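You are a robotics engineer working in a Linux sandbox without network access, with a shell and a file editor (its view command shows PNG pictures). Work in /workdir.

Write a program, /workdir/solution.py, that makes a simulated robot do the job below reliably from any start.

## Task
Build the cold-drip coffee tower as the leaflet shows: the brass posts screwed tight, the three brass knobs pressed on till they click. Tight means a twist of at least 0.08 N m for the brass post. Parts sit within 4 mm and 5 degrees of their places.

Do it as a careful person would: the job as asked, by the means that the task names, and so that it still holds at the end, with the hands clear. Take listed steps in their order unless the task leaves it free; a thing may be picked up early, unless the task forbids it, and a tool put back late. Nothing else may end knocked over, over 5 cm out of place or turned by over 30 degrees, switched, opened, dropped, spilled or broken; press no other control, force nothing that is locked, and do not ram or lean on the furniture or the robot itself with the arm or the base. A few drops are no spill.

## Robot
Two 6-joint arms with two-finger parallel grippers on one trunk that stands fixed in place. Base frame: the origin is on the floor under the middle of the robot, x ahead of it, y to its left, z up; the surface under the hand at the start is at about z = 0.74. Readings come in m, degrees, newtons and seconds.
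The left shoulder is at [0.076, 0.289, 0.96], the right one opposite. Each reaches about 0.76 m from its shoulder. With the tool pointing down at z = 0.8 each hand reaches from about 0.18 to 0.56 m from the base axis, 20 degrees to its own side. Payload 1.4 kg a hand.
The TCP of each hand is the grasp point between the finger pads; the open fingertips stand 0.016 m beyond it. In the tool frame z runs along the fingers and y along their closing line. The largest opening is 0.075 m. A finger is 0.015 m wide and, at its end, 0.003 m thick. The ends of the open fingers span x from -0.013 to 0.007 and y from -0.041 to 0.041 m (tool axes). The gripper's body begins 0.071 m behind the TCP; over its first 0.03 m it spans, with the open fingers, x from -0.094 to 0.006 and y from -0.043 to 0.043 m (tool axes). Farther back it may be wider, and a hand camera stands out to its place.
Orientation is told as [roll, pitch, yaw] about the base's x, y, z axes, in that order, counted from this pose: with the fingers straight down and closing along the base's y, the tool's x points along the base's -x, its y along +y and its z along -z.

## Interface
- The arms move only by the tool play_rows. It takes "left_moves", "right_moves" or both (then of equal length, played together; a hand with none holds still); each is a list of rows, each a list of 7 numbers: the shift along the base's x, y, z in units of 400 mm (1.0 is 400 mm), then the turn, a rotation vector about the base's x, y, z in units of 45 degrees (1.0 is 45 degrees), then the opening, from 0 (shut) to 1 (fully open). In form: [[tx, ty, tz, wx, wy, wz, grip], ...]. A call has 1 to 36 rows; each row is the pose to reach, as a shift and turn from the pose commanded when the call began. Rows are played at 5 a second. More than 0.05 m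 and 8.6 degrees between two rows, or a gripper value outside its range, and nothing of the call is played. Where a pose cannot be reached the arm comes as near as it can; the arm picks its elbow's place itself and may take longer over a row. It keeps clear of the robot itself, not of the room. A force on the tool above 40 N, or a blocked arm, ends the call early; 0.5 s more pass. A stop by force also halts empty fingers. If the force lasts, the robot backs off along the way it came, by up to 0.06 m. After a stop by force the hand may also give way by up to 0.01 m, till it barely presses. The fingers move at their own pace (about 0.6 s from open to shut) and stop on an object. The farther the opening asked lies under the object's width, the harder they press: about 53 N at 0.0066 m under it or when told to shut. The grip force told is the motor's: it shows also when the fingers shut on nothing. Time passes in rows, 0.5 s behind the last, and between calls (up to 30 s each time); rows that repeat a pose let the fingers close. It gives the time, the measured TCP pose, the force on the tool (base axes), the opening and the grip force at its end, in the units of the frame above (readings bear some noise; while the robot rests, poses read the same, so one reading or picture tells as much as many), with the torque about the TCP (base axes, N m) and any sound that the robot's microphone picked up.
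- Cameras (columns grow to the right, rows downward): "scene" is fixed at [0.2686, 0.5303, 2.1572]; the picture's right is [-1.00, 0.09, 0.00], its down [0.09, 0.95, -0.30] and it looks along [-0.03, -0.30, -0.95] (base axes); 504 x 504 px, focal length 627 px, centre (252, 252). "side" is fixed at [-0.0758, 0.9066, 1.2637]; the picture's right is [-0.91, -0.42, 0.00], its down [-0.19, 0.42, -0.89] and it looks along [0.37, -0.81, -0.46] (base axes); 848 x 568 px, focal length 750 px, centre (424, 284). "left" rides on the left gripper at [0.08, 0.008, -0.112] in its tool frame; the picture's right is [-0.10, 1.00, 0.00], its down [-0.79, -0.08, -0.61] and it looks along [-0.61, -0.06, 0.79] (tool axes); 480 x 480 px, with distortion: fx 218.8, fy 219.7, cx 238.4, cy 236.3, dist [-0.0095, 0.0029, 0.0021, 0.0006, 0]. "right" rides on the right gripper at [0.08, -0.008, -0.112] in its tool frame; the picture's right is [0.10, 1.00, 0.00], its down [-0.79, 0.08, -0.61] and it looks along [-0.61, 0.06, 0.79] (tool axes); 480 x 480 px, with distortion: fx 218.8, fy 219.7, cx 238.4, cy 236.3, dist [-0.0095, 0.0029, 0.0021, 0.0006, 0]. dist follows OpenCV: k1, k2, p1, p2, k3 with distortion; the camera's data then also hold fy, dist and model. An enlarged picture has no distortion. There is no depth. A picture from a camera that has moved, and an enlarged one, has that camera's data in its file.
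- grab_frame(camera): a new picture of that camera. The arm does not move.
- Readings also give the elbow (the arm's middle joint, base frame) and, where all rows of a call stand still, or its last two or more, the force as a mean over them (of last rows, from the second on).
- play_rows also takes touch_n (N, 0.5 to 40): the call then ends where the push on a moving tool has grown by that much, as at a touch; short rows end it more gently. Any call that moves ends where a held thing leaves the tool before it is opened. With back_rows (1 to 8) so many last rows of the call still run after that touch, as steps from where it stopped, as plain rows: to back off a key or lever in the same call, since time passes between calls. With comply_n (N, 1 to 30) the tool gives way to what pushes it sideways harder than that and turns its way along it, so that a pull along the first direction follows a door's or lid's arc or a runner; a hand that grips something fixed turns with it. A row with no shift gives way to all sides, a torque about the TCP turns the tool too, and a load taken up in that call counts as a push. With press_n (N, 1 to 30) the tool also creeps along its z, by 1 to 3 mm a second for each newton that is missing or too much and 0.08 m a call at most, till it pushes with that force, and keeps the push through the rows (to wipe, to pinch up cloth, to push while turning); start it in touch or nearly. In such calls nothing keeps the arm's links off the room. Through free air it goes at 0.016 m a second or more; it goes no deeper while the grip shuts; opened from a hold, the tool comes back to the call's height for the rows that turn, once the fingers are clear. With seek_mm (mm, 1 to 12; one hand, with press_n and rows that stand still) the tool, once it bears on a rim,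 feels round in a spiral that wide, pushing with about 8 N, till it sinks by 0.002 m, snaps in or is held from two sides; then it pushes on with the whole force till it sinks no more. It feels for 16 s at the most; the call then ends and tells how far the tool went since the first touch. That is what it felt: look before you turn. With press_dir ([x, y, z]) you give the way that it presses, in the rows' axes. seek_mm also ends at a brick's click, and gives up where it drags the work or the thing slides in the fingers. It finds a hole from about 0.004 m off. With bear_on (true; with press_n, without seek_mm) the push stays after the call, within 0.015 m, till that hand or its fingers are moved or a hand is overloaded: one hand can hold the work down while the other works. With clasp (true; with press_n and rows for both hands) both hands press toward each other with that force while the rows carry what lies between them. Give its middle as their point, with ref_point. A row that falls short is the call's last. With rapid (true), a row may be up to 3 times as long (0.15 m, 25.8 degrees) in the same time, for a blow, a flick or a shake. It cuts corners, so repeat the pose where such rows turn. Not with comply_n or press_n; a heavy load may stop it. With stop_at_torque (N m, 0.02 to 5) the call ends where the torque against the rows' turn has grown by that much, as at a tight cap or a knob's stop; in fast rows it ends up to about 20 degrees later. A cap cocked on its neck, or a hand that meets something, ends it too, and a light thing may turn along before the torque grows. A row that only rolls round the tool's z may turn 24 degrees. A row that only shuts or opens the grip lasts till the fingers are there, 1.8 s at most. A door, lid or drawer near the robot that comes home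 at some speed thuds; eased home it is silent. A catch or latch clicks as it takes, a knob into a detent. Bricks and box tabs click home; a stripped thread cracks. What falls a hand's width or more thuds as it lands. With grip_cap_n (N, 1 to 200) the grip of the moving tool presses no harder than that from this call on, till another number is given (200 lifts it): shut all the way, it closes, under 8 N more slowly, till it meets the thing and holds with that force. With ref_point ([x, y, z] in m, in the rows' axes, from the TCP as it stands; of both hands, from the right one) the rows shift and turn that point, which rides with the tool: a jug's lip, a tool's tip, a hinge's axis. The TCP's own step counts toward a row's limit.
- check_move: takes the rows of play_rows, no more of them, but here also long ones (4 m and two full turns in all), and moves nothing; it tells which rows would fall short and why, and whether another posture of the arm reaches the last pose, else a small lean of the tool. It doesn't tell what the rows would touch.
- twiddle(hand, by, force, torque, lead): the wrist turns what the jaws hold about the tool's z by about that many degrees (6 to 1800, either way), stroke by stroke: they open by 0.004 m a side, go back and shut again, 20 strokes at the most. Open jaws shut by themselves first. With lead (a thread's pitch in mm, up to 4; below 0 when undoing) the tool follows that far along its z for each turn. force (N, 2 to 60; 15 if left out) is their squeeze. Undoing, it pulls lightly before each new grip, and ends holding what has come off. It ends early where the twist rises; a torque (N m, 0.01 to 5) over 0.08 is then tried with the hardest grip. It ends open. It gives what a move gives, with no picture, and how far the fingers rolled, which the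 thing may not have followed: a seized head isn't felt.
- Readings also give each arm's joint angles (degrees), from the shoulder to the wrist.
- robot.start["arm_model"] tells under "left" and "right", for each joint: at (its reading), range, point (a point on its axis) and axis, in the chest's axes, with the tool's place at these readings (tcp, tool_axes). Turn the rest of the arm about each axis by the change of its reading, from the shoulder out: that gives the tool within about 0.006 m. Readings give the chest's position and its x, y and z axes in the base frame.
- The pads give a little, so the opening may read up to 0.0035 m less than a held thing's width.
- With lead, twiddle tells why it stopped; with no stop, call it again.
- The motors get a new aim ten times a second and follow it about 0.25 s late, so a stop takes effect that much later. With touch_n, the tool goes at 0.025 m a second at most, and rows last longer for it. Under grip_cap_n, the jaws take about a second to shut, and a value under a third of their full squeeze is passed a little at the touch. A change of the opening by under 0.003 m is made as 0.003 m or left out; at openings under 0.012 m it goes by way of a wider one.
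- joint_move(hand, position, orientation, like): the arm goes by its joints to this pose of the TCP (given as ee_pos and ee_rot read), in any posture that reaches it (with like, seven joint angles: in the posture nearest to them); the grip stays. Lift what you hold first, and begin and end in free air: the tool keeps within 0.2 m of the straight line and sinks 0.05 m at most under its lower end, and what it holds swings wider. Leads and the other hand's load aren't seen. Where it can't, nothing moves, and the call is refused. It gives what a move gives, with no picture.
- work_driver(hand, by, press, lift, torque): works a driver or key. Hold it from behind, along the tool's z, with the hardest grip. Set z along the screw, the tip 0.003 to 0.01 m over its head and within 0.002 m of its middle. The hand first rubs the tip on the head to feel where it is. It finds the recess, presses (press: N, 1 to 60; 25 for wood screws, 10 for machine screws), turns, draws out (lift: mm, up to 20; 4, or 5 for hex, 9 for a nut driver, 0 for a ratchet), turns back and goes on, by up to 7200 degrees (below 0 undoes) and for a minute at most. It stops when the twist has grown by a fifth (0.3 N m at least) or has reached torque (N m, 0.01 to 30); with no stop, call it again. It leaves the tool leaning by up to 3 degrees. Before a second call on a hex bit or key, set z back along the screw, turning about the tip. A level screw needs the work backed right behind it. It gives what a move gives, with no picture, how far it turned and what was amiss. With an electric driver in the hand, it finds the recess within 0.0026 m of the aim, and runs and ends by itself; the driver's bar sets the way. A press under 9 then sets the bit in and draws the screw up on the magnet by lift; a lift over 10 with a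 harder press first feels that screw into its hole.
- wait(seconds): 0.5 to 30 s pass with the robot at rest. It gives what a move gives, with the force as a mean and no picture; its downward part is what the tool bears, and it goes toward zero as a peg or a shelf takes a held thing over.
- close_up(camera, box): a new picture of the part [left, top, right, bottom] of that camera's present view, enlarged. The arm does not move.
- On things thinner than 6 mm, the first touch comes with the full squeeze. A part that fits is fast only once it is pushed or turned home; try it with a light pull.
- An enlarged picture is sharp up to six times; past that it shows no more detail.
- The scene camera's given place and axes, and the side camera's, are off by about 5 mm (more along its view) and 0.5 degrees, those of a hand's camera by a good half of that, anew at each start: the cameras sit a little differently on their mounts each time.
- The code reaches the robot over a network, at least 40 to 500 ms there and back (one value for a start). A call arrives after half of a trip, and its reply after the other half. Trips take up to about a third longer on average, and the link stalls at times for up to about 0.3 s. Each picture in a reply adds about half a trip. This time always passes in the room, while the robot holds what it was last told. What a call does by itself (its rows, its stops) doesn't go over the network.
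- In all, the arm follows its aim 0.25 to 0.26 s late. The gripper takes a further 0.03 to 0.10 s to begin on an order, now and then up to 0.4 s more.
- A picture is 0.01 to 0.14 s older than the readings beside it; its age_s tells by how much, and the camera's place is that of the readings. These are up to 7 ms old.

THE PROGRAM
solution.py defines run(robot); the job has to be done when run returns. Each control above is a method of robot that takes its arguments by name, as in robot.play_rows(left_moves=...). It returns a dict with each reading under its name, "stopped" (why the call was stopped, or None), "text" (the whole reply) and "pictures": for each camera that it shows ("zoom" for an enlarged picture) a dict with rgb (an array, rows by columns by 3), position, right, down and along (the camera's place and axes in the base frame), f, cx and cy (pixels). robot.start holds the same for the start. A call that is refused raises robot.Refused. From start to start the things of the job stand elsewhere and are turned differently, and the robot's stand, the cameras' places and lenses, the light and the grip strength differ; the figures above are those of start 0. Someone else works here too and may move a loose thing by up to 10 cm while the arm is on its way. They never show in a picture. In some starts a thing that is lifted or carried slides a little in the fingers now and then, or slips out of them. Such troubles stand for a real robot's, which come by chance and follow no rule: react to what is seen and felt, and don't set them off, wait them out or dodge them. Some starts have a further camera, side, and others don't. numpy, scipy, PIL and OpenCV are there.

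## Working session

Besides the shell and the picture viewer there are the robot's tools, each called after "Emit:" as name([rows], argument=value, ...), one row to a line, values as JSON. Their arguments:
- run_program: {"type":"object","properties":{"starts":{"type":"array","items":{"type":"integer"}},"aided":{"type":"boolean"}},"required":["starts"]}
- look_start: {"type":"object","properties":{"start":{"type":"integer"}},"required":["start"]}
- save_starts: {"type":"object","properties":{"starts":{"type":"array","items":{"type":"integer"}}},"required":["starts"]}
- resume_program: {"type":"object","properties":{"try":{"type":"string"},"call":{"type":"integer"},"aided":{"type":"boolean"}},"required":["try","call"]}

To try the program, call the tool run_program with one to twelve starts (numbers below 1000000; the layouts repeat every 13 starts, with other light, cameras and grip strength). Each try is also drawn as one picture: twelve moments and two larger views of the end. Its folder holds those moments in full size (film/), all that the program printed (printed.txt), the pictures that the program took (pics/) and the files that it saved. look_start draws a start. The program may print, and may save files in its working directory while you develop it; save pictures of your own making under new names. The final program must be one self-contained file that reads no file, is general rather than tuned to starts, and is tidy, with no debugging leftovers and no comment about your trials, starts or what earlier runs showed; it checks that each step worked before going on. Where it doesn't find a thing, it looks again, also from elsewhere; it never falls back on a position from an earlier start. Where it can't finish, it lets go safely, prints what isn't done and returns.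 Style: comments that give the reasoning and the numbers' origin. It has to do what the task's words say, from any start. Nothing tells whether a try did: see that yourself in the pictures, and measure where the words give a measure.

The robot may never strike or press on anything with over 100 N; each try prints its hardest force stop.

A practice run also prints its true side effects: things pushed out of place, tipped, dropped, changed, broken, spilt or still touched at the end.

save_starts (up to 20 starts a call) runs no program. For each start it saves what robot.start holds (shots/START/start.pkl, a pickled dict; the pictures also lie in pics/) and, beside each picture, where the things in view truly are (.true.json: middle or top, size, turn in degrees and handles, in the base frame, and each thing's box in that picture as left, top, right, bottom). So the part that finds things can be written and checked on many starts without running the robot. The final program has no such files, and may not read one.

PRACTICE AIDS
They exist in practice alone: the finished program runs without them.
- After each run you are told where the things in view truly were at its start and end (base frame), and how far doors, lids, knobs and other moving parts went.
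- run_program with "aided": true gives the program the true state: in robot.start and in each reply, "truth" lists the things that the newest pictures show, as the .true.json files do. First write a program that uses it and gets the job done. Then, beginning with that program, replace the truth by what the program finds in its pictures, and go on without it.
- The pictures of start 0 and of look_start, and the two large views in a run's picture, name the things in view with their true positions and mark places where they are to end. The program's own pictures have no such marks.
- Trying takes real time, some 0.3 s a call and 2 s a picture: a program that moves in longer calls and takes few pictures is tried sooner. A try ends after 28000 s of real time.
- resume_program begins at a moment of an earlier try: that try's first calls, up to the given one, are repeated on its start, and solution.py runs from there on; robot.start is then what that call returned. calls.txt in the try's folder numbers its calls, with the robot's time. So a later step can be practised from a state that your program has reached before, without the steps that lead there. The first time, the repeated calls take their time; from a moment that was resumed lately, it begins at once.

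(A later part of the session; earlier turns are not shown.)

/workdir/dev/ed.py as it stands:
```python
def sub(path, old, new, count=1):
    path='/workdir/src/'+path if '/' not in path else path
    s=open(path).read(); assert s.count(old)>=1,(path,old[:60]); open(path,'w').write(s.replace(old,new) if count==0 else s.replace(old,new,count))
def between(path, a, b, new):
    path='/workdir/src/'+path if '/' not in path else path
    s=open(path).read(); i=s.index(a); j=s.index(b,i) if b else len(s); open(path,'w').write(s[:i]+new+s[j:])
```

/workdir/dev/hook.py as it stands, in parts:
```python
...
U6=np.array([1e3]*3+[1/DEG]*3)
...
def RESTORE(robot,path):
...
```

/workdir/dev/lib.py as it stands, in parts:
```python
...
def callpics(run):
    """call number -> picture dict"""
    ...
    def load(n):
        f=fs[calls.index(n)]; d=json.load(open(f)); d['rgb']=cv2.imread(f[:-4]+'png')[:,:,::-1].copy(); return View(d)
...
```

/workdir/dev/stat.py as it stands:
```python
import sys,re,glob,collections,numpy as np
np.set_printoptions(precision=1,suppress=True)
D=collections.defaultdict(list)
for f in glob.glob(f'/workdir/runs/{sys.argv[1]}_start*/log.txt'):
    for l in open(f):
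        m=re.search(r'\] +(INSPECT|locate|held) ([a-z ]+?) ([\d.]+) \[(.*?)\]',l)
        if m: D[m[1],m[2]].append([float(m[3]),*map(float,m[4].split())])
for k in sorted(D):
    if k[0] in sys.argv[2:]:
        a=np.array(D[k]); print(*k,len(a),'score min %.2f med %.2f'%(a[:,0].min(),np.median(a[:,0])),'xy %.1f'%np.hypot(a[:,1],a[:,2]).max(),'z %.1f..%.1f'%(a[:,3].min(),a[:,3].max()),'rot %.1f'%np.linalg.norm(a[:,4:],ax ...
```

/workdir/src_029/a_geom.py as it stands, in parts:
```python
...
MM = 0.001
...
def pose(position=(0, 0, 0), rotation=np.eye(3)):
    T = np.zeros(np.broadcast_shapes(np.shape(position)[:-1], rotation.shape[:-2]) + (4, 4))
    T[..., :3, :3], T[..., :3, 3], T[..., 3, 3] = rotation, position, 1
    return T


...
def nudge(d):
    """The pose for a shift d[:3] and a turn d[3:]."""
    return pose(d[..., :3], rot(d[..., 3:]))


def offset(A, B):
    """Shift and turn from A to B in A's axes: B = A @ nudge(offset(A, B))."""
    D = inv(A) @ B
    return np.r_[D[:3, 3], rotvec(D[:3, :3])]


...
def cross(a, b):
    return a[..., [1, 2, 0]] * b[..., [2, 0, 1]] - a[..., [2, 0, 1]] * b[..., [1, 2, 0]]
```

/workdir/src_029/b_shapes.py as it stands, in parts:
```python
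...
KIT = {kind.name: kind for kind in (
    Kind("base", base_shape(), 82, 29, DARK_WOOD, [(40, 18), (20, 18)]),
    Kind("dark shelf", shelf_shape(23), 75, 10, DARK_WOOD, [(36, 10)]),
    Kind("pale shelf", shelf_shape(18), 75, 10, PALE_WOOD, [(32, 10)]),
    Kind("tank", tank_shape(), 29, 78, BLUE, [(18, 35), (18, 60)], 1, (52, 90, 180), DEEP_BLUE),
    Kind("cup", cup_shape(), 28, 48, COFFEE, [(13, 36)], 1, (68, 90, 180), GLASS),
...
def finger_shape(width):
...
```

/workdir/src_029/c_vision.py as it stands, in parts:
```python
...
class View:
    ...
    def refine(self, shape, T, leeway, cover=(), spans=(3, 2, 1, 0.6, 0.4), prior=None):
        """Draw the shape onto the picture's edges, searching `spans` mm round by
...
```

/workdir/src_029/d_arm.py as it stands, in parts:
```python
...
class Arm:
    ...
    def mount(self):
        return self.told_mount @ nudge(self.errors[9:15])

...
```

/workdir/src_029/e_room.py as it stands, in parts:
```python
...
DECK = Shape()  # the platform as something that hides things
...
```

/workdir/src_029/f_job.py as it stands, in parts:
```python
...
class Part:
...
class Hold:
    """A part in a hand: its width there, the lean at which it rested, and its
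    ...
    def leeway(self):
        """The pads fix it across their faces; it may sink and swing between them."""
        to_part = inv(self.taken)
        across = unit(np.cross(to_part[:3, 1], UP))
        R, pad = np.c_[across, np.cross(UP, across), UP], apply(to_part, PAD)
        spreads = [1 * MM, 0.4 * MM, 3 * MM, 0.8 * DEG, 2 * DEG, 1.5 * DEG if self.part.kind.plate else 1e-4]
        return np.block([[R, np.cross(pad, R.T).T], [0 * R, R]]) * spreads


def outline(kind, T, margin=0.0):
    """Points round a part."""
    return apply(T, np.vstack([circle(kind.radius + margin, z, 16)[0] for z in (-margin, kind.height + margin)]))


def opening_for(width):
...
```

```bash
cd /workdir; cat src/c_vision.py
```

```text
# -------------------------------------------------------------------- vision

def hidden(points, eye, solids, margin):
    """Which points lie behind one of the solids, grown by `margin`."""
    covered = np.zeros(len(points), bool)
    for planes in solids:
        height = points @ planes[:, :3].T + planes[:, 3] - margin
        rate = (eye - points) @ planes[:, :3].T
        t = -height / np.where(abs(rate) < 1e-12, 1e-12, rate)
        covered |= np.where(rate < 0, t, 0).max(1) < np.where(rate >= 0, t, 1).min(1)
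    return covered


def sectors(normals):
    return np.rint(np.arctan2(normals[:, 1], normals[:, 0]) * 8 / np.pi).astype(int) % 8


class Fit:
    """A shape's pose in camera axes, the share of its edges (0 to 1) that the picture
    bears out, how firmly the picture fixes the pose, and the leeway that is left."""

    def __init__(self, T, leeway, score=0.0, information=np.zeros((6, 6))):
        self.T, self.score, self.information = T, score, information
        self.leeway = np.linalg.cholesky(inv(information + inv(leeway @ leeway.T)))


class View:
    """A picture, with the means to lay a shape's edges over it."""

    def __init__(self, picture):
        self.rgb = cv2.GaussianBlur(picture["rgb"], (0, 0), 0.8)
        self.size = np.array(self.rgb.shape[1::-1])
        self.focal = np.array([picture["f"], picture.get("fy", picture["f"])])
        self.centre = np.array([picture["cx"], picture["cy"]]) - 0.5  # to array indices
        self.distortion = picture.get("dist")
        axes = np.c_[picture["right"], picture["down"], picture["along"]]
        self.told = pose(picture["position"], Rotation.from_matrix(axes).as_matrix())
        self.pose = self.told
        self.cover = []  # (shape, its pose in camera axes) of what stands in the way
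        self.known_strengths = {}

    def pixels(self, points):
        u = points[..., :2] / np.maximum(points[..., 2:], 1e-3)
        if self.distortion is not None:
            k1, k2, p1, p2 = self.distortion[:4]
            x, y = u[..., 0], u[..., 1]
            r2 = np.minimum(x * x + y * y, 4)
            u = u * (1 + k1 * r2 + k2 * r2 * r2)[..., None] + np.stack(
                [2 * p1 * x * y + p2 * (r2 + 2 * x * x), p1 * (r2 + 2 * y * y) + 2 * p2 * x * y], -1)
        return u * self.focal + self.centre

    def contains(self, u):
        return ((u > 3) & (u < self.size - 4)).all(-1)

    def colours(self, u):
        u = u.astype(np.float32)
        return np.float32(cv2.remap(self.rgb, u[..., 0], u[..., 1], cv2.INTER_LINEAR, borderMode=cv2.BORDER_REPLICATE))

    def uncovered(self, points, cover=()):
        """Which points (camera axes) are in the picture and in plain sight."""
        free = self.contains(self.pixels(points)) & (points[:, 2] > 0.02)
        for shape, T in [*self.cover, *cover]:
            free &= ~hidden(apply(inv(T), points), inv(T)[:3, 3], shape.solids, 0.8 * MM)
        return free

    def edges(self, shape, T, cover=()):
        """The visible edge points, their weights, pixels and image normals."""
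        eye = inv(T)[:3, 3]
        points, tangents, weights = shape.edges(eye)
        keep = self.uncovered(apply(T, points), cover) & ~hidden(points, eye, shape.solids, -0.3 * MM)
        points, tangents = points[keep], tangents[keep]
        u = self.pixels(apply(T, points))
        along = unit(self.pixels(apply(T, points + 1e-4 * tangents)) - u)
        return points, weights[keep], u, along[:, ::-1] * (-1, 1)

    def nearest_edges(self, u, normals, span):
        """Per point, the strongest near colour step along its normal: (pixels off, strength)."""
        reach = int(min(2 * span.max(), 40)) + 3
        steps = np.arange(-reach, reach + 1)
        line = u[:, None] + steps[None, :, None] * normals[:, None]
        along = (normals[:, ::-1] * (1, -1))[:, None]
        colour = sum(self.colours(line + k * along) for k in (-2, 0, 2)) / 3
        change = colour[:, 2:] - colour[:, :-2]
        grey = change.mean(-1, keepdims=True)
        # Hue counts double: shadows change only the brightness.
        size = np.sqrt(grey[..., 0] ** 2 + 4 * ((change - grey) ** 2).mean(-1))
        before, here, after = size[:, :-2], size[:, 1:-1], size[:, 2:]
        contrast = here / (colour[:, 2:-2].mean(-1) + 40)
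        strength = np.where((here >= before) & (here > after), contrast / (contrast + 0.08), 0)
        place = steps[2:-2] + np.clip(0.5 * (before - after) / np.minimum(before - 2 * here + after, -1e-6),
                                      -0.5, 0.5)
        best = np.arange(len(u)), (strength * np.exp(-0.5 * (place / span[:, None]) ** 2)).argmax(1)
        return place[best], strength[best]

    def refine(self, shape, T, leeway, cover=(), spans=(3, 2, 1, 0.6, 0.4), prior=None):
        """Draw the shape onto the picture's edges, searching `spans` mm round by
        round.  The columns of `leeway` are its likely departures from `prior`."""
        prior = T if prior is None else prior
        # Blur and shading make things look a fraction of a pixel stouter or thinner.  This
        # swell is a seventh unknown; else a thin post would seem millimetres nearer or farther.
        doubt = 0.04 * MM + 0.25 * abs(T[2, 3]) / self.focal[0]
        stiffness, swell = block_diag(inv(leeway @ leeway.T), doubt ** -2), 0.0
        for span in spans:
            points, weights, u, normals = self.edges(shape, T, cover)
            if len(points) < 12:
                return Fit(T, leeway)
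            outward = unit(points * (1, 1, 0))

            def across(T, swell):
                """How far each edge point lies along its normal."""
                return ((self.pixels(apply(T, points + swell * outward)) - u) * normals).sum(1)
            scale = self.focal[0] * MM / apply(T, points)[:, 2]  # pixels per mm
            span = np.maximum(span * scale, 1.5)
            place, strength = self.nearest_edges(u, normals, span)
            slope = np.stack([across(T @ nudge(d[:6]), d[6]) for d in 1e-5 * np.eye(7)], 1) / 1e-5
            # An edge is good to 0.15 mm and 0.4 pixels; four neighbours count as one.
            trust = weights * strength ** 2 / (4 * ((0.15 * scale) ** 2 + 0.4 ** 2))
            for _ in range(4):
                error = place - across(T, swell)
                w = trust / (1 + (2 * error / span) ** 2) ** 2
                information = slope.T @ (slope * w[:, None])
                step = np.linalg.solve(information + stiffness,
                                       slope.T @ (w * error) - stiffness @ np.r_[offset(prior, T), swell])
                T, swell = T @ nudge(step[:6]), np.clip(swell + step[6], -0.4 * MM, 0.4 * MM)
        shared = information[:6, 6]
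        information = information[:6, :6] - np.outer(shared, shared) / (information + stiffness)[6, 6]
        support = strength * np.exp(-0.5 * (error / np.maximum(0.3 * scale, 1)) ** 2)
        return Fit(T, leeway, np.average(support, weights=weights), information)

    def strengths(self, stride):
        """Per sector of direction, how much of an edge (0 to 1) each pixel is."""
        if stride not in self.known_strengths:
            image = cv2.GaussianBlur(np.log(self.rgb + np.float32(30)), (0, 0), 0.6 * stride)
            image = 2 * image - image.mean(-1, keepdims=True)
            dx, dy = (cv2.Sobel(image, -1, *order) * stride / 8 for order in ((1, 0), (0, 1)))
            angles = np.arange(8, dtype=np.float32)[:, None, None] * np.float32(np.pi / 8)
            xx, xy, yy = ((a * b).mean(-1) for a, b in ((dx, dx), (dx, dy), (dy, dy)))
            size = np.sqrt(abs(xx * np.cos(angles) ** 2 + xy * np.sin(2 * angles) + yy * np.sin(angles) ** 2))
            across = np.maximum(size - np.roll(size, 4, axis=0), 0)
            self.known_strengths[stride] = across / (across + 0.03)
        return self.known_strengths[stride]

    def sweep(self, shape, T, reach, cover=(), count=1):
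        """Slide the shape's edges over the picture by up to `reach` m.  Gives,
        for the best matches, the turn of the camera that brings it there."""
        points, weights, u, normals = self.edges(shape, T, cover)
        if len(points) < 12:
            return []
        middle = apply(T, points).mean(0)
        scale = self.focal[0] / middle[2]
        stride = max(1, int(0.6 * MM * scale))
        reach = int(reach * scale / stride + 1) * stride
        sector = sectors(normals)
        votes = np.zeros((2 * reach // stride + 1,) * 2, np.float32)
        for k, strength in enumerate(self.strengths(stride)):
            strength = np.pad(strength, reach)
            for (x, y), w in zip(np.rint(u[sector == k]).astype(int), weights[sector == k]):
                votes += w * strength[y:y + 2 * reach + 1:stride, x:x + 2 * reach + 1:stride]
        turns = []
        for _ in range(count):
            y, x = np.unravel_index(votes.argmax(), votes.shape)
            cv2.circle(votes, (int(x), int(y)), max(2, int(2 * MM * scale / stride)), 0, -1)
            ray = middle / middle[2]
            moved = ray + np.r_[(np.array([x, y]) * stride - reach) / self.focal, 0]
            turns.append(pose(rotation=rot(np.cross(unit(ray), unit(moved)))))
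        return turns

    def find(self, shape, T, reach, leeway, cover=(), count=3):
        """The best fit within about `reach` m, across the line of sight, of T.  Where
        several look much alike, the one that strains the leeway least wins."""
        starts, points = [T], self.edges(shape, T, cover)[0]
        for turn in self.sweep(shape, T, reach, cover, count):
            # Of all ways to get there, take the likeliest under the leeway.
            middle = points.mean(0)
            u = self.pixels(apply(T, middle))
            slope = np.stack([self.pixels(apply(T @ nudge(d), middle)) - u for d in 1e-5 * leeway.T], 1)
            step = np.linalg.pinv(slope / 1e-5) @ (self.pixels(apply(turn @ T, middle)) - u)
            starts.append(T @ nudge(leeway @ step))
        fits = [self.refine(shape, start, leeway, cover, prior=T) for start in starts]
        return max(fits, key=lambda fit: fit.score - 0.008 * norm(inv(leeway) @ offset(T, fit.T)) ** 2)


def frame(view, points):
    """The square of the view round points in camera axes; enlarging is sharp up to six times."""
    u = np.clip(view.pixels(points), 0, view.size)
    half = np.clip(np.ptp(u, axis=0).max() / 2, view.size.min() / 12, view.size.min() / 2)
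    middle = np.clip((u.min(0) + u.max(0)) / 2, half, view.size - half)
    return np.r_[middle - half, middle + half].astype(int).tolist()
```

```bash
cd /workdir; cat dev/lib.py; ls dev | tr '\n' ' '; cat $(ls -t dev/an*.py | head -1); grep -n "DECK" src/*.py
```

```text
import glob as _g
for _f in sorted(_g.glob('/workdir/src/[a-z]_*.py'))+['/workdir/dev/hook.py']: exec(compile(open(_f).read(),_f,'exec'))
NAMES={'tower base':'base','glass carafe':'carafe','grounds cup':'cup','drip screen':'screen','blue water tank':'tank','tank lid':'lid','brass knob':'knob'}
def tpose(t):
    n=NAMES.get(t['name'],t['name']); T=upright((*t['centre'][:2],t['foot_top_z'][0]),(t['yaw']+90)*DEG)
    if n=='base' or 'shelf' in n: T=T@pose((-.015,0,0))
    return n,T
def mkview(rgb,focal,centre):
    return View(dict(rgb=rgb,f=focal[0],fy=focal[1],cx=centre[0]+.5,cy=centre[1]+.5,right=[1,0,0],down=[0,1,0],along=[0,0,1],position=[0,0,0]))
def fit_dims(make,par,items,rounds=4,spans=(1.2,.8,.5),free=None):
    """items: [view,T,leeway,prior]; par in mm"""
    names=free or list(par)
    for rd in range(rounds):
        A=np.eye(len(names))/2.**2; g=np.zeros(len(names)); S=make(**par); qs=[]
        for it in items:
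            v,T,lee,prior=it[:4]
            f=v.refine(S,T,lee,spans=spans,prior=prior); it[1]=T=f.T; qs.append(f.score)
            P,W,u,n=v.edges(S,T); eye=inv(T)[:3,3]; P0=S.edges(eye)[0]
            idx=np.linalg.norm(P[:,None]-P0[None],axis=2).argmin(1)
            sc=v.focal[0]*MM/apply(T,P)[:,2]; sp=np.maximum(spans[0]*sc,1.5); r,st=v.nearest_edges(u,n,sp)
            w=W*st**2/(4*((.15*sc)**2+.16))/(1+(2*r/sp)**2)**2
            Jp=np.stack([((v.pixels(apply(T@nudge(e*1e-5),P))-u)*n).sum(1)/1e-5 for e in np.eye(6)],1); cols=[]
            for k in names:
                P1=make(**dict(par,**{k:par[k]+1e-4})).edges(eye)[0]
                cols.append(((v.pixels(apply(T,P1[idx]))-u)*n).sum(1)/1e-4 if len(P1)==len(P0) else 0*r)
            Js=np.stack(cols,1); Pi=np.diag(1/np.array(lee)**2)
            Hi=np.linalg.inv(Jp.T@(Jp*w[:,None])+Pi); C=Js.T@(Jp*w[:,None])
            A+=Js.T@(Js*w[:,None])-C@Hi@C.T; g+=Js.T@(w*r)-C@Hi@(Jp.T@(w*r)-Pi@offset(prior,T))
        for k,x in zip(names,np.linalg.solve(A,g)): par[k]+=float(x)
    print({k:round(par[k],2) for k in names},'q',round(np.mean(qs),3),'sd',np.sqrt(np.diag(np.linalg.inv(A))))
    return par
import json
def loadpic(p):
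    d=json.load(open(p+'.json')); d['rgb']=cv2.imread(p+'.png')[:,:,::-1].copy(); return d
def truth(n):
    out={}
    for m in (n%13,n%13+13):
        for f in _g.glob(f'/workdir/shots/{m}/pics/*.true.json'):
            t=json.load(open(f)); t=t if isinstance(t,list) else t['things']
            for x in t:
                k,T=tpose(x)
                if k in SHAPES: out[(k,*np.round(T[:2,3],2))]=(k,T)
    res=[]
    for k,T in out.values():
        if not any(k==k2 and apart(T,T2)<.01 for k2,T2 in res): res.append((k,T))
    return res
def tiles(n):
    d=_g.glob(f'/workdir/runs/01[23]_start{n}')[0]
    return View(loadpic(d+'/pics/003_scene')),[View(loadpic(f[:-4])) for f in sorted(_g.glob(d+'/pics/0*_zoom.png'))[:8]]
def callpics(run):
    """call number -> picture dict"""
    import json
    calls=[int(l.split()[0]) for l in open(f'/workdir/runs/{run}/calls.txt') if 'close_up' in l]
    fs=sorted(_g.glob(f'/workdir/runs/{run}/pics/*_zoom.json'),key=lambda f:int(os.path.basename(f).split('_')[0]))
    assert len(calls)==len(fs),(len(calls),len(fs))
    def load(n):
        f=fs[calls.index(n)]; d=json.load(open(f)); d['rgb']=cv2.imread(f[:-4]+'png')[:,:,::-1].copy(); return View(d)
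    return load
an1.py an10.py an11.py an12.py an13.py an14.py an15.py an16.py an17.py an18.py an19.py an2.py an20.py an21.py an22.py an23.py an24.py an3.py an30.py an31.py an32.py an33.py an34.py an35.py an36.py an37.py an38.py an39.py an4.py an40.py an41.py an42.py an43.py an44.py an45.py an46.py an47.py an48.py an49.py an5.py an50.py an51.py an52.py an53.py an6.py an60.py an61.py an62.py an63.py an64.py an65.py an66.py an67.py an68.py an69.py an7.py an70.py an8.py an9.py ba.pkl common.py drops.py ed.py exp1.py exp2.py exp3.py exp4.py exp5.py exp6.py exp7.py exp8.py hook.py jl.py kin0.py lg.sh lib.py m_41.py m_chk.py m_dip.py m_drop.py m_fric.py m_rep.py m_self.py m_short.py main.py mont.py names.py plan_all.py poses1.pkl shapefit.py stat.py vis0.py exec(open('/workdir/dev/lib.py').read())
for run in ['026_start75','024_start62']:
    job=RESTORE(None,_g.glob(f'runs/{run}/ck01_*')[0]); part=max((p for p in job.loose if p.kind is KNOB),key=lambda p:p.T[0,3]); arm=job.arms[0]
    print(run,part.T[:3,3],job.base[:3,3],yaw_of(job.base)/DEG,arm.errors[:3]*1e3,arm.errors[3:9]/DEG,arm.bearing(part.T[:3,3])/DEG, 'stand',job.stands[cell(part.T[:3,3]+np.outer(np.arange(0,.1,.02),(1,0,0)))])
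    for name,loose in (('all',job.loose),('none',[part])):
        j=copy(job); j.loose=loose; room=j.room(arm,part); print(name)
        for tilt in (42,45,48,51,54,57):
            yaws=arm.bearing(part.T[:3,3])+DEG*np.arange(-30,31,7.5)
            tools=tool_pose(part.T[:3,3]+(4.5*MM+overhang(tilt*DEG))*UP,yaws,tilt*DEG)@pose(-PAD)
            q,sl=arm.solve(tools); gap=room.clearance(arm,q,0.033,TABLE)
            print(tilt,' '.join('%3.0f/%3.0f'%(s/DEG,g*1e3) for s,g in zip(sl,gap)))
src/e_room.py:27:DECK = Shape()  # the platform as something that hides things
src/e_room.py:28:DECK.solids.append(solid(box((-200, 160), (-435, 435), (800, 862), (2, 2, 2))))
src/f_job.py:376:        return [(shape, inv(camera) @ T) for shape, T in [*things, (DECK, pose(self.shift))]]
```

```bash
cd /workdir; cat src/d_arm.py
```

```text
# ---------------------------------------------------------------------- arms

JOINTS = [0, 1, 3, 4, 5, 6]  # the readings list a seventh joint that this arm lacks
NEUTRAL = DEG * np.array([0, 0, 90, 90, 90, 0])  # upper arm upright, tool straight down
FULL = 0.075  # widest opening
# Measured on the arm: how far each joint trails its command by friction, idle and per
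# N m of load; its stiffness (N m per rad), how much it bends per N m, and its play.
LAG = DEG * np.array([0.3, 0.26, 0.52, 0.38, 0.38, 0.36])
LAG_GROWTH = DEG * np.array([0, 0.06, 0, 0.21, 0.39, 0])
STIFFNESS = np.array([80.0, 80, 80, 10, 10, 10])
BENDING = DEG * np.array([0, 0.08, 0.08, 0.35, 0.35, 0])
BLOCKED = 11 * DEG  # the robot gives up on a joint that trails by a degree more
PLAY = DEG * np.array([0.13, 0, 0, 0, 0.07, 0])
# Spread of the errors that change from start to start: shift of the whole arm,
# the joints' zeros, the camera's mount, and the bending of arm and wrist.
SPREAD = np.r_[[0.02] * 3, DEG * np.array([0.5, 1, 1, 3, 3, 3]), [3 * MM] * 3, [0.35 * DEG] * 3, 0.3, 0.5]


def linkage(home, axes, points, turns):
    """Tool pose, joint axes and points on them after the joints have turned."""
    T, moved = np.eye(4), []
    for axis, point, turn in zip(axes, points, np.moveaxis(turns, -1, 0)):
        T = T @ pose(point, rot(np.multiply.outer(turn, axis))) @ pose(-point)
        moved.append((T[..., :3, :3] @ axis, apply(T, point)))
    return T @ home, *(np.stack(column, -2) for column in zip(*moved))


class Arm:
    """One arm.  Poses are true ones: the readings corrected by a model of
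    their errors, which the hand's camera calibrates."""

    def __init__(self, robot, side):
        self.robot, self.side = robot, side
        start = robot.start
        model = start["arm_model"][side]
        chest = pose(start["chest position"], np.array(start["chest axes"]).T)
        self.q = DEG * np.array(model["at"])[JOINTS]
        self.limits = DEG * np.array(model["range"])[JOINTS].T
        tool = chest @ pose(model["tcp"], np.array(model["tool_axes"]).T)
        home, axes, self.points = linkage(tool, np.array(model["axis"])[JOINTS] @ chest[:3, :3].T,
                                          apply(chest, model["point"])[JOINTS], NEUTRAL - self.q)
        # In the neutral posture the arm lies in one plane, square to the base.
        self.shoulder = self.points[0] * (1, 1, 0)
        self.points[:, 1] = home[1, 3] = self.shoulder[1]
        self.home, self.axes = pose(home[:3, 3], DOWN), axes.round()
        self.lens = View(start["pictures"][side])
        self.told_mount = inv(self.chain(self.q)[0]) @ self.lens.told
        self.errors, self.play = np.zeros(len(SPREAD)), np.zeros(6)
        self.command = self.q  # joint angles last asked for
        self.hitch = None  # why the last rows were not played through
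        self.rested = True
        self.opening = FULL
        self.load = 0.0  # weight in the hand
        self.snaps = 0  # how many were heard while this arm worked
        self.barred = []  # postures that did not work out
        self.take(start)

    # Kinematics

    def chain(self, q):
        return linkage(self.home, self.axes, self.points, q - NEUTRAL)

    def jacobian(self, q, point=(0, 0, 0)):
        T, axes, points = self.chain(q)
        return np.concatenate([cross(axes, apply(T, point)[..., None, :] - points), axes], -1).swapaxes(-1, -2)

    def strength(self, q):
        """The hardest push (N) straight down that keeps all joints short of BLOCKED."""
        return BLOCKED / abs(self.jacobian(q)[..., 2, :] / STIFFNESS).max(-1)

    def weight_torques(self, q):
        """Torque of the links' weight on each joint; masses of a typical 5 kg arm."""
        T, axes, points = self.chain(q)
        p = np.moveaxis(points, -2, 0)
        centres = np.stack([p[0], (p[1] + p[2]) / 2, (p[2] + p[3]) / 2, (p[3] + p[4]) / 2, p[5],
                            apply(T, (-0.044, 0, -0.085))], -2)
        borne = 9.81 * np.triu(np.tile([0, 1.3, 1.0, 0.45, 0.4, 0.7], (6, 1)))
        return (axes * cross(borne @ centres - borne.sum(1)[:, None] * points, -UP)).sum(-1)

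    def bias(self, q, errors):
        """True less read joint angles."""
        return errors[3:9] + BENDING * self.weight_torques(q) * (1 + np.repeat(errors[15:], 3))

    def tool(self, q=None):
        """True tool pose, now or at the readings q."""
        q = self.q + self.play if q is None else q
        return pose(self.errors[:3]) @ self.chain(q + self.bias(q, self.errors))[0]

    @property
    def mount(self):
        return self.told_mount @ nudge(self.errors[9:15])

    def solve(self, T):
        """The readings at which the tool truly is at T, and how far they are from
        the joints' limits (below 0 if T is out of reach)."""
        wrist = np.r_[self.points[5, :2], self.points[4, 2]]  # where the last two axes meet
        at = apply(T @ inv(self.home), wrist) - self.errors[:3] - self.shoulder
        swing = np.arctan2(at[..., 1], at[..., 0])
        R = rot(np.multiply.outer(-swing, UP)) @ T[..., :3, :3] @ DOWN
        pitch = np.arctan2(R[..., 0, 2], R[..., 2, 2])
        # In the arm's plane, as complex numbers: outward + i upward.
        corners = (np.vstack([self.points[1:4], wrist]) - self.shoulder) @ (1, 0, 1j)
        upper, fore, drop = np.diff(corners)
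        span = norm(at[..., :2], axis=-1) + 1j * at[..., 2] - corners[0] - drop * np.exp(-1j * pitch)
        cos = (abs(span) ** 2 - abs(upper) ** 2 - abs(fore) ** 2) / abs(2 * upper * fore)
        bend = np.arccos(np.clip(cos, -1, 1))
        elbow = np.angle(fore / upper) + np.maximum(bend, 12 * DEG)
        lift = np.angle((upper + fore * np.exp(-1j * elbow)) / span)
        turns = np.stack([swing, lift, elbow, pitch - lift - elbow, -np.arcsin(np.clip(R[..., 1, 2], -1, 1)),
                          np.arctan2(R[..., 1, 0], R[..., 1, 1])], -1)
        true = NEUTRAL + turns * self.axes.sum(1)
        q = true - self.bias(true - self.errors[3:9], self.errors)
        # A nearly straight elbow (under 12 degrees) counts as a limit, too.
        return q, np.minimum(np.minimum(q - self.limits[0], self.limits[1] - q).min(-1), bend - 12 * DEG)

    def bearing(self, position):
        """Direction from the shoulder."""
        return np.arctan2(position[..., 1] - self.shoulder[1], position[..., 0] - self.shoulder[0])

    # Motion

    def take(self, reply):
        """Keep a reply's readings."""
        def reading(name):
            return np.array(reply[f"{self.side}_{name}"], float)
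        # Angles come in tenths of a degree; the position sharpens them.
        q = DEG * reading("joint angles")[JOINTS]
        J = self.jacobian(q)[:3]
        q = q + J.T @ np.linalg.solve(J @ J.T + 0.01 * np.eye(3), reading("ee_pos") - self.chain(q)[0][:3, 3])
        self.q, self.play = q, np.clip(self.play - (q - self.q), -PLAY, PLAY)
        self.width, self.moment, self.reply = float(reading("width")), reading("moment"), reply
        self.snaps += any(sound in str(reply.get("heard")) for sound in ("snap", "click"))

    def jump(self, q):
        """Go to q by the robot's own joint move, which also makes the command known."""
        T = self.chain(q)[0]
        angles = Rotation.from_matrix(T[:3, :3] @ DOWN).as_euler("xyz", degrees=True)
        try:
            self.take(self.robot.joint_move(hand=self.side, position=T[:3, 3].tolist(), orientation=angles.tolist(),
                                            like=np.insert(q / DEG, 2, 0).tolist()))
            self.command = self.q if self.reply["stopped"] else q
        except self.robot.Refused:
            self.command = self.q  # right but for the friction
        self.rested = False

    def relax(self):
        """Command the arm to stay where it is.  Rows count from the robot's own command,
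        which it alters near its body or at full stretch, at times without a word."""
        self.jump(self.q + self.effort(self.q))

    def astray(self):
        """Whether the hand, in free air, is farther from its command than friction explains."""
        shift, turn = norm(offset(*self.chain(np.array([self.q, self.command]))[0]).reshape(2, 3), axis=1)
        return shift > 0.02 or turn > 3.2 * DEG

    def rows(self, path):
        """The arguments of play_rows or check_move for a path of joint angles."""
        origin, grip = self.chain(self.command)[0], np.clip(self.opening / FULL, 0, 1)
        rows = [[*(T[:3, 3] - origin[:3, 3]) / 0.4, *rotvec(T[:3, :3] @ origin[:3, :3].T) / (45 * DEG), grip]
                for T in self.chain(path)[0]]
        return {self.side + "_moves": np.array(rows).tolist()}

    def vet(self, goal):
        """Make sure that the robot, which shuns its own body, lets the hand go straight to `goal`."""
        q = self.solve(goal)[0]
        # Commands lead the joints by a few millimetres, which may be toward the body.
        path = np.linspace(self.command, self.solve(pose(MM * np.array([-3, 0, -3])) @ goal)[0], 4)[1:]
        if "meet the robot" in self.robot.check_move(**self.rows(path))["text"]:
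            self.barred.append(q)
            raise Trouble(f"the {self.side} hand would come too near the robot")

    def send(self, commands, opening=None, **options):
        """Play joint commands, one a row; tells whether all were played."""
        self.opening = self.opening if opening is None else opening
        limit = (2.7 if options.get("rapid") else 0.9) * np.array([0.05, 8.6 * DEG])
        path, last = [], self.command
        for q in np.clip(commands, self.limits[0] + 0.2 * DEG, self.limits[1] - 0.2 * DEG):
            poses = self.chain(np.linspace(last, q, 9))[0]
            step = np.max([norm(offset(A, B).reshape(2, 3), axis=1) for A, B in zip(poses, poses[1:])], axis=0)
            path += list(np.linspace(last, q, 2 + int(max(8 * step / limit)))[1:])
            last = q
        for chunk in np.array_split(path, 1 + (len(path) - 1) // 36):
            reply = self.robot.play_rows(**self.rows(chunk), **options)
            self.take(reply)
            self.command, self.rested = chunk[-1], False
            self.hitch = reply["stopped"] or ("out of reach" if "out of reach" in reply["text"] else None)
            if self.hitch:
                self.relax()  # the command is no longer the one sent
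                if "left the tool" in self.hitch:
                    raise Lost(f"the {self.side} hand has lost what it held")
                return False
        return True

    def lag(self, q):
        return LAG + LAG_GROWTH * abs(self.weight_torques(q) - self.jacobian(q)[2] * self.load)

    def effort(self, q, push=0.0):
        """What a command needs beyond q to bear the load and push down with `push` N."""
        return self.jacobian(q)[2] * (self.load - push) / STIFFNESS

    def trace(self, path, opening=None, push=0.0, **options):
        """Follow joint angles, leading each joint by its friction lag."""
        lead, last, commands = np.zeros(6), self.q, []
        for q in path:
            moved = abs(q - last) > 0.1 * DEG
            lead, last = np.where(moved, np.sign(q - last) * self.lag(q), lead), np.where(moved, q, last)
            commands.append(q + lead + self.effort(q, push))
        return self.send(commands, opening, **options)

    def move(self, goal, speed=0.1, **options):
        """Go straight to a true pose, or as near as the joints allow."""
        here = self.tool()
        d = offset(here, goal)
        count = 1 + int(max(norm(d[:3]) / (0.2 * speed), norm(d[3:]) / (7 * DEG)))
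        path = self.solve(here @ nudge(np.outer(np.arange(1, count + 1) / count, d)))[0]
        return self.trace(path - self.play, **options)

    def nod(self, point, dz):
        """Move `point` (tool axes) up or down by the shoulder alone: one joint cannot stray from its arc."""
        turn = dz / self.jacobian(self.q, point)[2, 1]
        self.trace(self.q + np.outer((0.3, 0.55, 0.8, 1), turn * np.eye(6)[1]))

    def settle(self, goal, point=(0, 0, 0), tolerance=0.6 * MM, lever=0.02, height=0.4, tries=12):
        """Bring `point` (tool axes) to where it is with the tool at `goal`.  A joint
        that moves stops about 0.15 degrees off at random, so each go moves as few
        as pay.  A turn counts by `lever` (m), an error in z by the share `height`."""
        weights = np.array([1, 1, height, 0.02, 0.02, lever])
        extra = np.zeros(6)
        for k in range(tries + 1):
            here = self.tool()
            error = weights * np.r_[apply(goal, point) - apply(here, point), rotvec(goal[:3, :3] @ here[:3, :3].T)]
            if k == tries or norm(error) < tolerance * (1 + k / 12):
                return norm(error)
            if k == 4 and norm(error) > 2.5 * MM:
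                self.relax()
            J, choices = weights[:, None] * self.jacobian(self.q, point), []
            for joints in (list(c) for count in (1, 2, 3, 4, 6) for c in combinations(range(6), count)):
                step, A = np.zeros(6), J[:, joints]
                step[joints] = np.linalg.solve(A.T @ A + 1e-5 * np.eye(len(joints)), A.T @ error)
                choices.append((norm(error - J @ step) ** 2 + (0.1 * DEG * norm(A)) ** 2, step))
            step = min(choices, key=lambda choice: choice[0])[1]
            way, before, lag = np.sign(step), self.q, self.lag(self.q)
            extra = np.where(extra * way > 0, extra, 0)
            self.send([self.q + step + way * (lag + PLAY) + abs(way) * self.play + extra + self.effort(self.q)])
            extra = np.where(abs(self.q - before) < 0.08 * DEG, extra + 0.3 * way * lag, 0)

    def grip(self, opening, **options):
        """Work the fingers with the joints relaxed where they are."""
        self.trace([self.q], opening, **options)

    # Sight

    def look(self, points):
        """A picture, enlarged round the true world points."""
        if not self.rested:
            # A picture is older than its readings, and the soft arm swings on for a moment.
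            self.take(self.robot.wait(seconds=0.6))
            self.rested = True
        box = frame(self.lens, apply(inv(self.tool() @ self.mount), points))
        view = View(self.robot.close_up(camera=self.side, box=box)["pictures"]["zoom"])
        # The arm may have crept on since its last reading; the picture tells by how much.
        T, now = self.chain(self.q)[0], view.told @ inv(self.told_mount)
        weights = np.repeat([1, 0.2], 3)
        J = weights[:, None] * self.jacobian(self.q)
        crept = weights * np.r_[now[:3, 3] - T[:3, 3], rotvec(now[:3, :3] @ T[:3, :3].T)]
        step = np.linalg.solve(J.T @ J + 1e-4 * np.eye(6), J.T @ crept)
        self.q, self.play = self.q + step, np.clip(self.play - step, -PLAY, PLAY)
        view.pose = self.tool() @ self.mount
        view.cover = [(finger_shape(self.width), inv(self.mount))]
        return view

    def calibrate(self, sightings, fingers):
        """Fit the error model to sightings (joint angles, fit, true pose of the
        thing) and to a fit of the fingers.  Gives each sighting's misfit."""
        def whitening(fit, floor):
            return inv(np.linalg.cholesky(inv(fit.information + np.eye(6)) + np.diag(np.repeat(floor, 3) ** 2)))
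        q, fits, things = zip(*sightings)
        q, things = np.array(q), np.array(things)
        # The model leaves about 0.5 mm and 0.12 degrees unexplained.
        scales = [whitening(fingers, (0.3 * MM, 0.3 * DEG))] + [whitening(fit, (0.5 * MM, 0.12 * DEG)) for fit in fits]

        def residuals(errors):
            mount = self.told_mount @ nudge(errors[9:15])
            seen = inv(pose(errors[:3]) @ self.chain(q + self.bias(q, errors))[0] @ mount) @ things
            rows = np.concatenate([scale @ offset(fit.T, T)
                                   for scale, fit, T in zip(scales, [fingers, *fits], [inv(mount), *seen])])
            return np.r_[rows / (1 + rows ** 2 / 9) ** 0.25, errors / SPREAD]
        result = least_squares(residuals, self.errors, x_scale=SPREAD, max_nfev=30)
        self.errors = result.x
        return norm(result.fun[6:-len(SPREAD)].reshape(-1, 6), axis=1)
```

```bash
cd /workdir; grep -n "held" runs/029_start88/log.txt | awk '{ if ($0 ~ /held/) print }' | python3 -c "
import sys,re
for l in sys.stdin:
    m=re.search(r'held (\D+) (0\.\d+)',l)
    if m and float(m.group(2))<0.6: print(l.strip()[:130])
" | head -60; python3 dev/stat.py 029 held | tail -15
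```

```text
79:[174 289]   held cup 0.53 [ 0.17 -0.2   0.13  0.18  0.23 -0.  ] w 53.9
82:[177 295]   held cup 0.56 [ 0.35 -0.19  0.05  0.2   0.2  -0.  ] w 53.9
226:[471 741]   held brass post 0.47 [ 1.09 -0.69  0.78 -0.49 -0.52  0.  ] w 13.6
228:[474 748]   held brass post 0.49 [ 1.19 -0.67  3.27 -0.44 -0.6   0.  ] w 13.6
230:[479 752]   held brass post 0.46 [-0.65 -1.24  6.91 -0.83  0.81  0.  ] w 13.6
235:[494 767]   held brass post 0.47 [-0.  0.  0.  0.  0.  0.] w 13.6
240:[509 783]   held brass post 0.45 [-0.32  0.27 -0.13  0.3   0.24  0.  ] w 13.6
245:[524 798]   held brass post 0.45 [-0.35  0.32 -0.28  0.37  0.27 -0.  ] w 13.6
250:[539 814]   held brass post 0.47 [-0.27  0.19 -0.32  0.23  0.17 -0.  ] w 13.6
255:[554 829]   held brass post 0.46 [-0.17  0.16  0.23  0.22  0.13 -0.  ] w 13.6
260:[569 845]   held brass post 0.46 [-0.14  0.37 -0.26  0.4   0.07 -0.  ] w 13.6
265:[584 860]   held brass post 0.46 [-0.45  0.16 -0.21  0.2   0.37  0.  ] w 13.6
270:[599 876]   held brass post 0.45 [-0.19  0.38 -0.07  0.43  0.15 -0.  ] w 13.4
275:[614 892]   held brass post 0.46 [-0.2   0.37 -0.32  0.42  0.11 -0.  ] w 13.4
280:[629 907]   held brass post 0.45 [-0.06  0.44 -1.38  0.45 -0.08 -0.  ] w 13.4
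285:[644 922]   held brass post 0.47 [-0.13  0.41 -0.47  0.43  0.06 -0.  ] w 13.6
291:[661 941]   held brass post 0.46 [-0.  0.  0.  0.  0.  0.] w 13.6
294:[664 946]   held brass post 0.53 [-0.3   0.01  0.13 -0.01  0.23 -0.  ] w 13.6
329:[768 1097]   held cup 0.52 [-0.05 -0.08  0.99 -0.26  0.4   0.  ] w 55.0
332:[771 1103]   held cup 0.51 [-0.01 -0.09  0.96 -0.27  0.43  0.  ] w 55.0
340:[788 1141]   held cup 0.52 [-0.15 -0.01  0.99 -0.14  0.48 -0.  ] w 55.0
343:[791 1146]   held cup 0.52 [-0.18 -0.    1.   -0.1   0.49 -0.  ] w 55.0
351:[814 1191]   held cup 0.52 [-0.04  0.06  1.24 -0.07  0.42 -0.  ] w 55.0
354:[817 1197]   held cup 0.51 [-0.02  0.06  1.22 -0.06  0.43  0.  ] w 55.0
362:[836 1236]   held cup 0.52 [-0.18 -0.08  0.49 -0.27  0.46  0.  ] w 55.0
365:[839 1241]   held cup 0.52 [-0.17 -0.08  0.48 -0.26  0.46 -0.  ] w 55.0
373:[858 1282]   held cup 0.53 [-0.19 -0.05  0.07 -0.19  0.5  -0.  ] w 55.0
376:[861 1289]   held cup 0.57 [-0.02 -0.01  0.01 -0.17  0.41  0.  ] w 55.0
466:[1048 1616]   held carafe 0.51 [-0.17 -0.08  0.74 -0.23  0.38  0.  ] w 57.4
469:[1051 1622]   held carafe 0.56 [-0.14 -0.    0.71 -0.21  0.41  0.  ] w 57.4
477:[1070 1657]   held carafe 0.57 [-0.24 -0.93  0.19 -0.75  0.04  0.  ] w 57.4
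479:[1073 1664]   held carafe 0.57 [-0.13 -0.88  0.18 -0.69 -0.03  0.  ] w 57.4
481:[1078 1669]   held carafe 0.46 [ 0.08 -0.71  0.13 -0.61 -0.09 -0.  ] w 57.4
515:[1140 1756]   held cup 0.56 [-0.18 -0.02  0.53 -0.15  0.42 -0.  ] w 55.0
517:[1143 1764]   held cup 0.53 [-0.22 -0.04  0.56 -0.14  0.43  0.  ] w 55.0
519:[1148 1768]   held cup 0.53 [-0.22 -0.07  0.56 -0.17  0.45  0.  ] w 55.0
602:[1300 1979]   held pale shelf 0.3 [-1.71  1.06 -0.82  0.74  1.31 -2.92] w 26.4
604:[1303 1988]   held pale shelf 0.33 [-1.65  1.52 -4.47  1.67 -0.32 -3.26] w 26.4
606:[1308 1992]   held pale shelf 0.31 [-1.39  1.23 -4.67  1.36 -0.53 -2.98] w 26.4
623:[1343 2040]   held knob 0.57 [-0.12 -0.27 -0.16  0.03  0.25 -0.  ] w 16.7
625:[1348 2043]   held knob 0.58 [-0.11 -0.27 -0.19  0.01  0.22 -0.  ] w 16.7
647:[1385 2096]   held knob 0.57 [-0.21 -0.35 -0.11 -0.24 -0.1   0.  ] w 16.7
686:[1446 2180]   held knob 0.59 [-0.38  0.3  -0.34  0.26 -0.19  0.  ] w 16.5
726:[1515 2284]   held lid 0.52 [ 0.05 -0.57  0.3  -0.4  -0.   -0.  ] w 16.7
729:[1520 2292]   held lid 0.53 [ 0.06 -0.53  0.32 -0.3  -0.03  0.  ] w 16.7
held black post 115 score min 0.57 med 0.82 xy 1.0 z -0.6..1.9 rot 1.1
held brass post 137 score min 0.45 med 0.76 xy 1.4 z -1.4..6.9 rot 1.3
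held carafe 46 score min 0.41 med 0.56 xy 1.0 z -0.0..1.9 rot 1.3
held cup 52 score min 0.45 med 0.53 xy 0.9 z -0.2..1.2 rot 1.8
held dark shelf 36 score min 0.70 med 0.76 xy 1.7 z -0.6..3.4 rot 1.4
held knob 130 score min 0.06 med 0.61 xy 0.8 z -1.4..1.5 rot 0.6
held lid 36 score min 0.50 med 0.62 xy 1.5 z 0.1..3.1 rot 1.0
held pale shelf 37 score min 0.30 med 0.70 xy 2.3 z -4.7..0.6 rot 3.7
held screen 36 score min 0.31 med 0.72 xy 1.7 z -0.5..2.4 rot 1.8
held tank 37 score min 0.51 med 0.56 xy 1.4 z 0.1..1.0 rot 1.5
```

```bash
cd /workdir; python3 - <<'E'
exec(open('dev/ed.py').read())
sub('f_job.py','''        return np.block([[R, np.cross(pad, R.T).T], [0 * R, R]]) * spreads
''','''        return np.block([[R, np.cross(pad, R.T).T], [0 * R, R]]) * spreads

    def slips(self):
        """Poses that it may have slid into: up to 27 mm down, swung by up to 14 or drooping by up to 10 degrees."""
        steps = [(0, 0, sink, 0, swing, 0) for sink in (0, -3, -6, -9) for swing in (-7, -3.5, 0, 3.5, 7)]
        steps += [(0, 0, 0, droop, swing, 0) for droop in (-12, -6, 6, 12) for swing in (-3.5, 0, 3.5)]
        return self.taken @ nudge(np.array(steps) @ self.leeway().T)
''')
E
cat > dev/an71.py <<'E'
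exec(open('/workdir/dev/lib.py').read())
import re
out=[]
for run in sys.argv[1:]:
    job=RESTORE(None,_g.glob(f'runs/{run}/ck01_*')[0]); pic=callpics(run)
    cam={int(l.split()[0]):('left' in l) for l in open(f'runs/{run}/calls.txt') if 'close_up' in l}
    for l in open(f'runs/{run}/log.txt'):
        m=re.match(r'\[(\d+) \d+\]   held (\D+) (0\.\d+) .* w ([\d.]+)',l)
        if not m or float(m[3])>=0.62: continue
        n=int(m[1]); arm=job.arms[0 if cam[n] else 1]; kind=KIT[m[2]]
        vp,Ts,name=pickle.load(open(f'runs/{run}/dbg/{n:04d}.pkl','rb'))
        if not name.startswith('held'): continue
        view=pic(n); view.cover=[(finger_shape(float(m[4])*MM),inv(arm.mount))]
        T=Ts[0][0]; hold=Hold(arm,Part(kind,np.eye(4)),arm.mount@T); cover=[(DECK,inv(vp)@pose(job.shift))]
        t=time.time(); f0=view.refine(hold.shape,T,hold.leeway(),cover)
        fits=[view.refine(hold.shape,inv(arm.mount)@H,2*hold.leeway(),cover) for H in hold.slips()]
        far=[f for f in fits if norm(inv(hold.leeway())@offset(T,f.T))>3]
        b=max(far,key=lambda f:f.score)
        out.append((run,n,kind.name,float(m[3]),f0.score,b.score,offset(T,b.T)*U6,time.time()-t))
for k in {o[2] for o in out}:
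    d=np.array([o[5]-o[4] for o in out if o[2]==k]); print(k,len(d),np.sort(d)[::-1][:8],'t %.1f'%np.mean([o[-1] for o in out if o[2]==k]))
for o in out:
    if o[5]-o[4]>0.02: print(o[0][-3:],o[1],o[2],'%.2f %.2f %.2f'%o[3:6],o[6].round(0))
E
(timeout 550 python3 dev/an71.py 029_start88 029_start78 029_start91 024_start62 > /tmp/o1 2>&1 &  timeout 550 python3 dev/an71.py 029_start80 029_start93 029_start101 029_start81 > /tmp/o2 2>&1; wait); cat /tmp/o1 /tmp/o2
```

```text
tank 8 [-0.09 -0.1  -0.1  -0.11 -0.11 -0.14 -0.15 -0.16] t 0.6
carafe 11 [-0.02 -0.06 -0.06 -0.08 -0.08 -0.1  -0.11 -0.24] t 0.6
black post 1 [-0.11] t 0.4
brass post 16 [0.29 0.23 0.16 0.16 0.14 0.11 0.11 0.11] t 0.3
pale shelf 7 [ 0.38  0.37  0.35  0.28  0.02  0.01 -0.28] t 0.4
cup 24 [ 0.   -0.   -0.06 -0.07 -0.07 -0.08 -0.08 -0.1 ] t 0.6
lid 4 [ 0.   -0.   -0.07 -0.14] t 0.5
knob 19 [0.02 0.02 0.01 0.01 0.01 0.01 0.   0.  ] t 0.3
screen 2 [-0.01 -0.05] t 0.3
t88 471 brass post 0.47 0.46 0.75 [ -3.   0. -28.   0.   5.   0.]
t88 474 brass post 0.49 0.50 0.74 [ -4.   0. -30.   0.   5.   0.]
t88 479 brass post 0.46 0.43 0.58 [-13.  -0.  -8.  -0.  14.   0.]
t88 494 brass post 0.47 0.40 0.56 [-10.  -0.   0.  -1.  11.  -0.]
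t88 509 brass post 0.45 0.44 0.54 [-13.  -0.  -2.  -0.  14.   0.]
t88 524 brass post 0.45 0.47 0.52 [-12.  -0.  -0.  -0.  14.   0.]
t88 539 brass post 0.47 0.46 0.55 [-12.  -0.  -2.  -0.  14.   0.]
t88 554 brass post 0.46 0.42 0.53 [-10.  -1.  -1.  -1.  11.  -0.]
t88 569 brass post 0.46 0.44 0.51 [-12.  -0.  -1.  -0.  14.   0.]
t88 584 brass post 0.46 0.44 0.53 [-12.  -0.  -1.  -0.  14.   0.]
t88 599 brass post 0.45 0.43 0.54 [-13.  -0.  -2.  -0.  15.   0.]
t88 614 brass post 0.46 0.46 0.53 [-13.  -0.  -2.  -0.  14.   0.]
t88 629 brass post 0.45 0.41 0.52 [-10.  -1.   1.  -1.  11.  -0.]
t88 644 brass post 0.47 0.44 0.55 [-12.  -0.  -1.  -0.  14.   0.]
t88 661 brass post 0.46 0.42 0.56 [-10.  -0.  -0.  -0.  12.   0.]
t88 1300 pale shelf 0.30 0.34 0.62 [ 0.  1. -3.  5. -3. -1.]
t88 1308 pale shelf 0.31 0.73 0.75 [-0.  1.  1.  4. -1. -1.]
t78 156 knob 0.58 0.58 0.60 [ 1.  0.  2.  0.  3. -0.]
t62 998 pale shelf 0.36 0.38 0.74 [-1.  0. -1.  1.  5. -0.]
t62 1011 pale shelf 0.39 0.39 0.76 [-2.  1. -2.  4.  8.  0.]
t62 1022 pale shelf 0.34 0.35 0.73 [-2.  1. -2.  2.  8. -0.]
knob 25 [0.1  0.07 0.07 0.07 0.07 0.03 0.02 0.02] t 0.3
tank 10 [-0.05 -0.08 -0.1  -0.11 -0.14 -0.14 -0.15 -0.15] t 0.6
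carafe 16 [ 0.07  0.02 -0.01 -0.06 -0.08 -0.08 -0.12 -0.13] t 0.6
cup 14 [-0.   -0.05 -0.06 -0.08 -0.1  -0.1  -0.11 -0.11] t 0.6
pale shelf 2 [-0.22 -0.23] t 0.4
lid 6 [-0.   -0.   -0.12 -0.13 -0.16 -0.18] t 0.5
t80 794 knob 0.60 0.57 0.60 [ 1. -0.  0. -1. -6. -0.]
101 177 knob 0.60 0.58 0.65 [ 0.  0. -0.  3. -0. -0.]
101 609 carafe 0.45 0.45 0.52 [-3. -1. -1. -0.  2.  0.]
101 1190 knob 0.53 0.45 0.52 [  2.   0.  -6.  -1. -14.   0.]
101 1194 knob 0.53 0.47 0.57 [  2.   0.  -7.  -1. -10.   0.]
t81 964 knob 0.56 0.54 0.61 [-1. -0.  1. -4.  1.  0.]
t81 969 knob 0.59 0.57 0.64 [-1. -0.  1. -4.  1.  0.]
```

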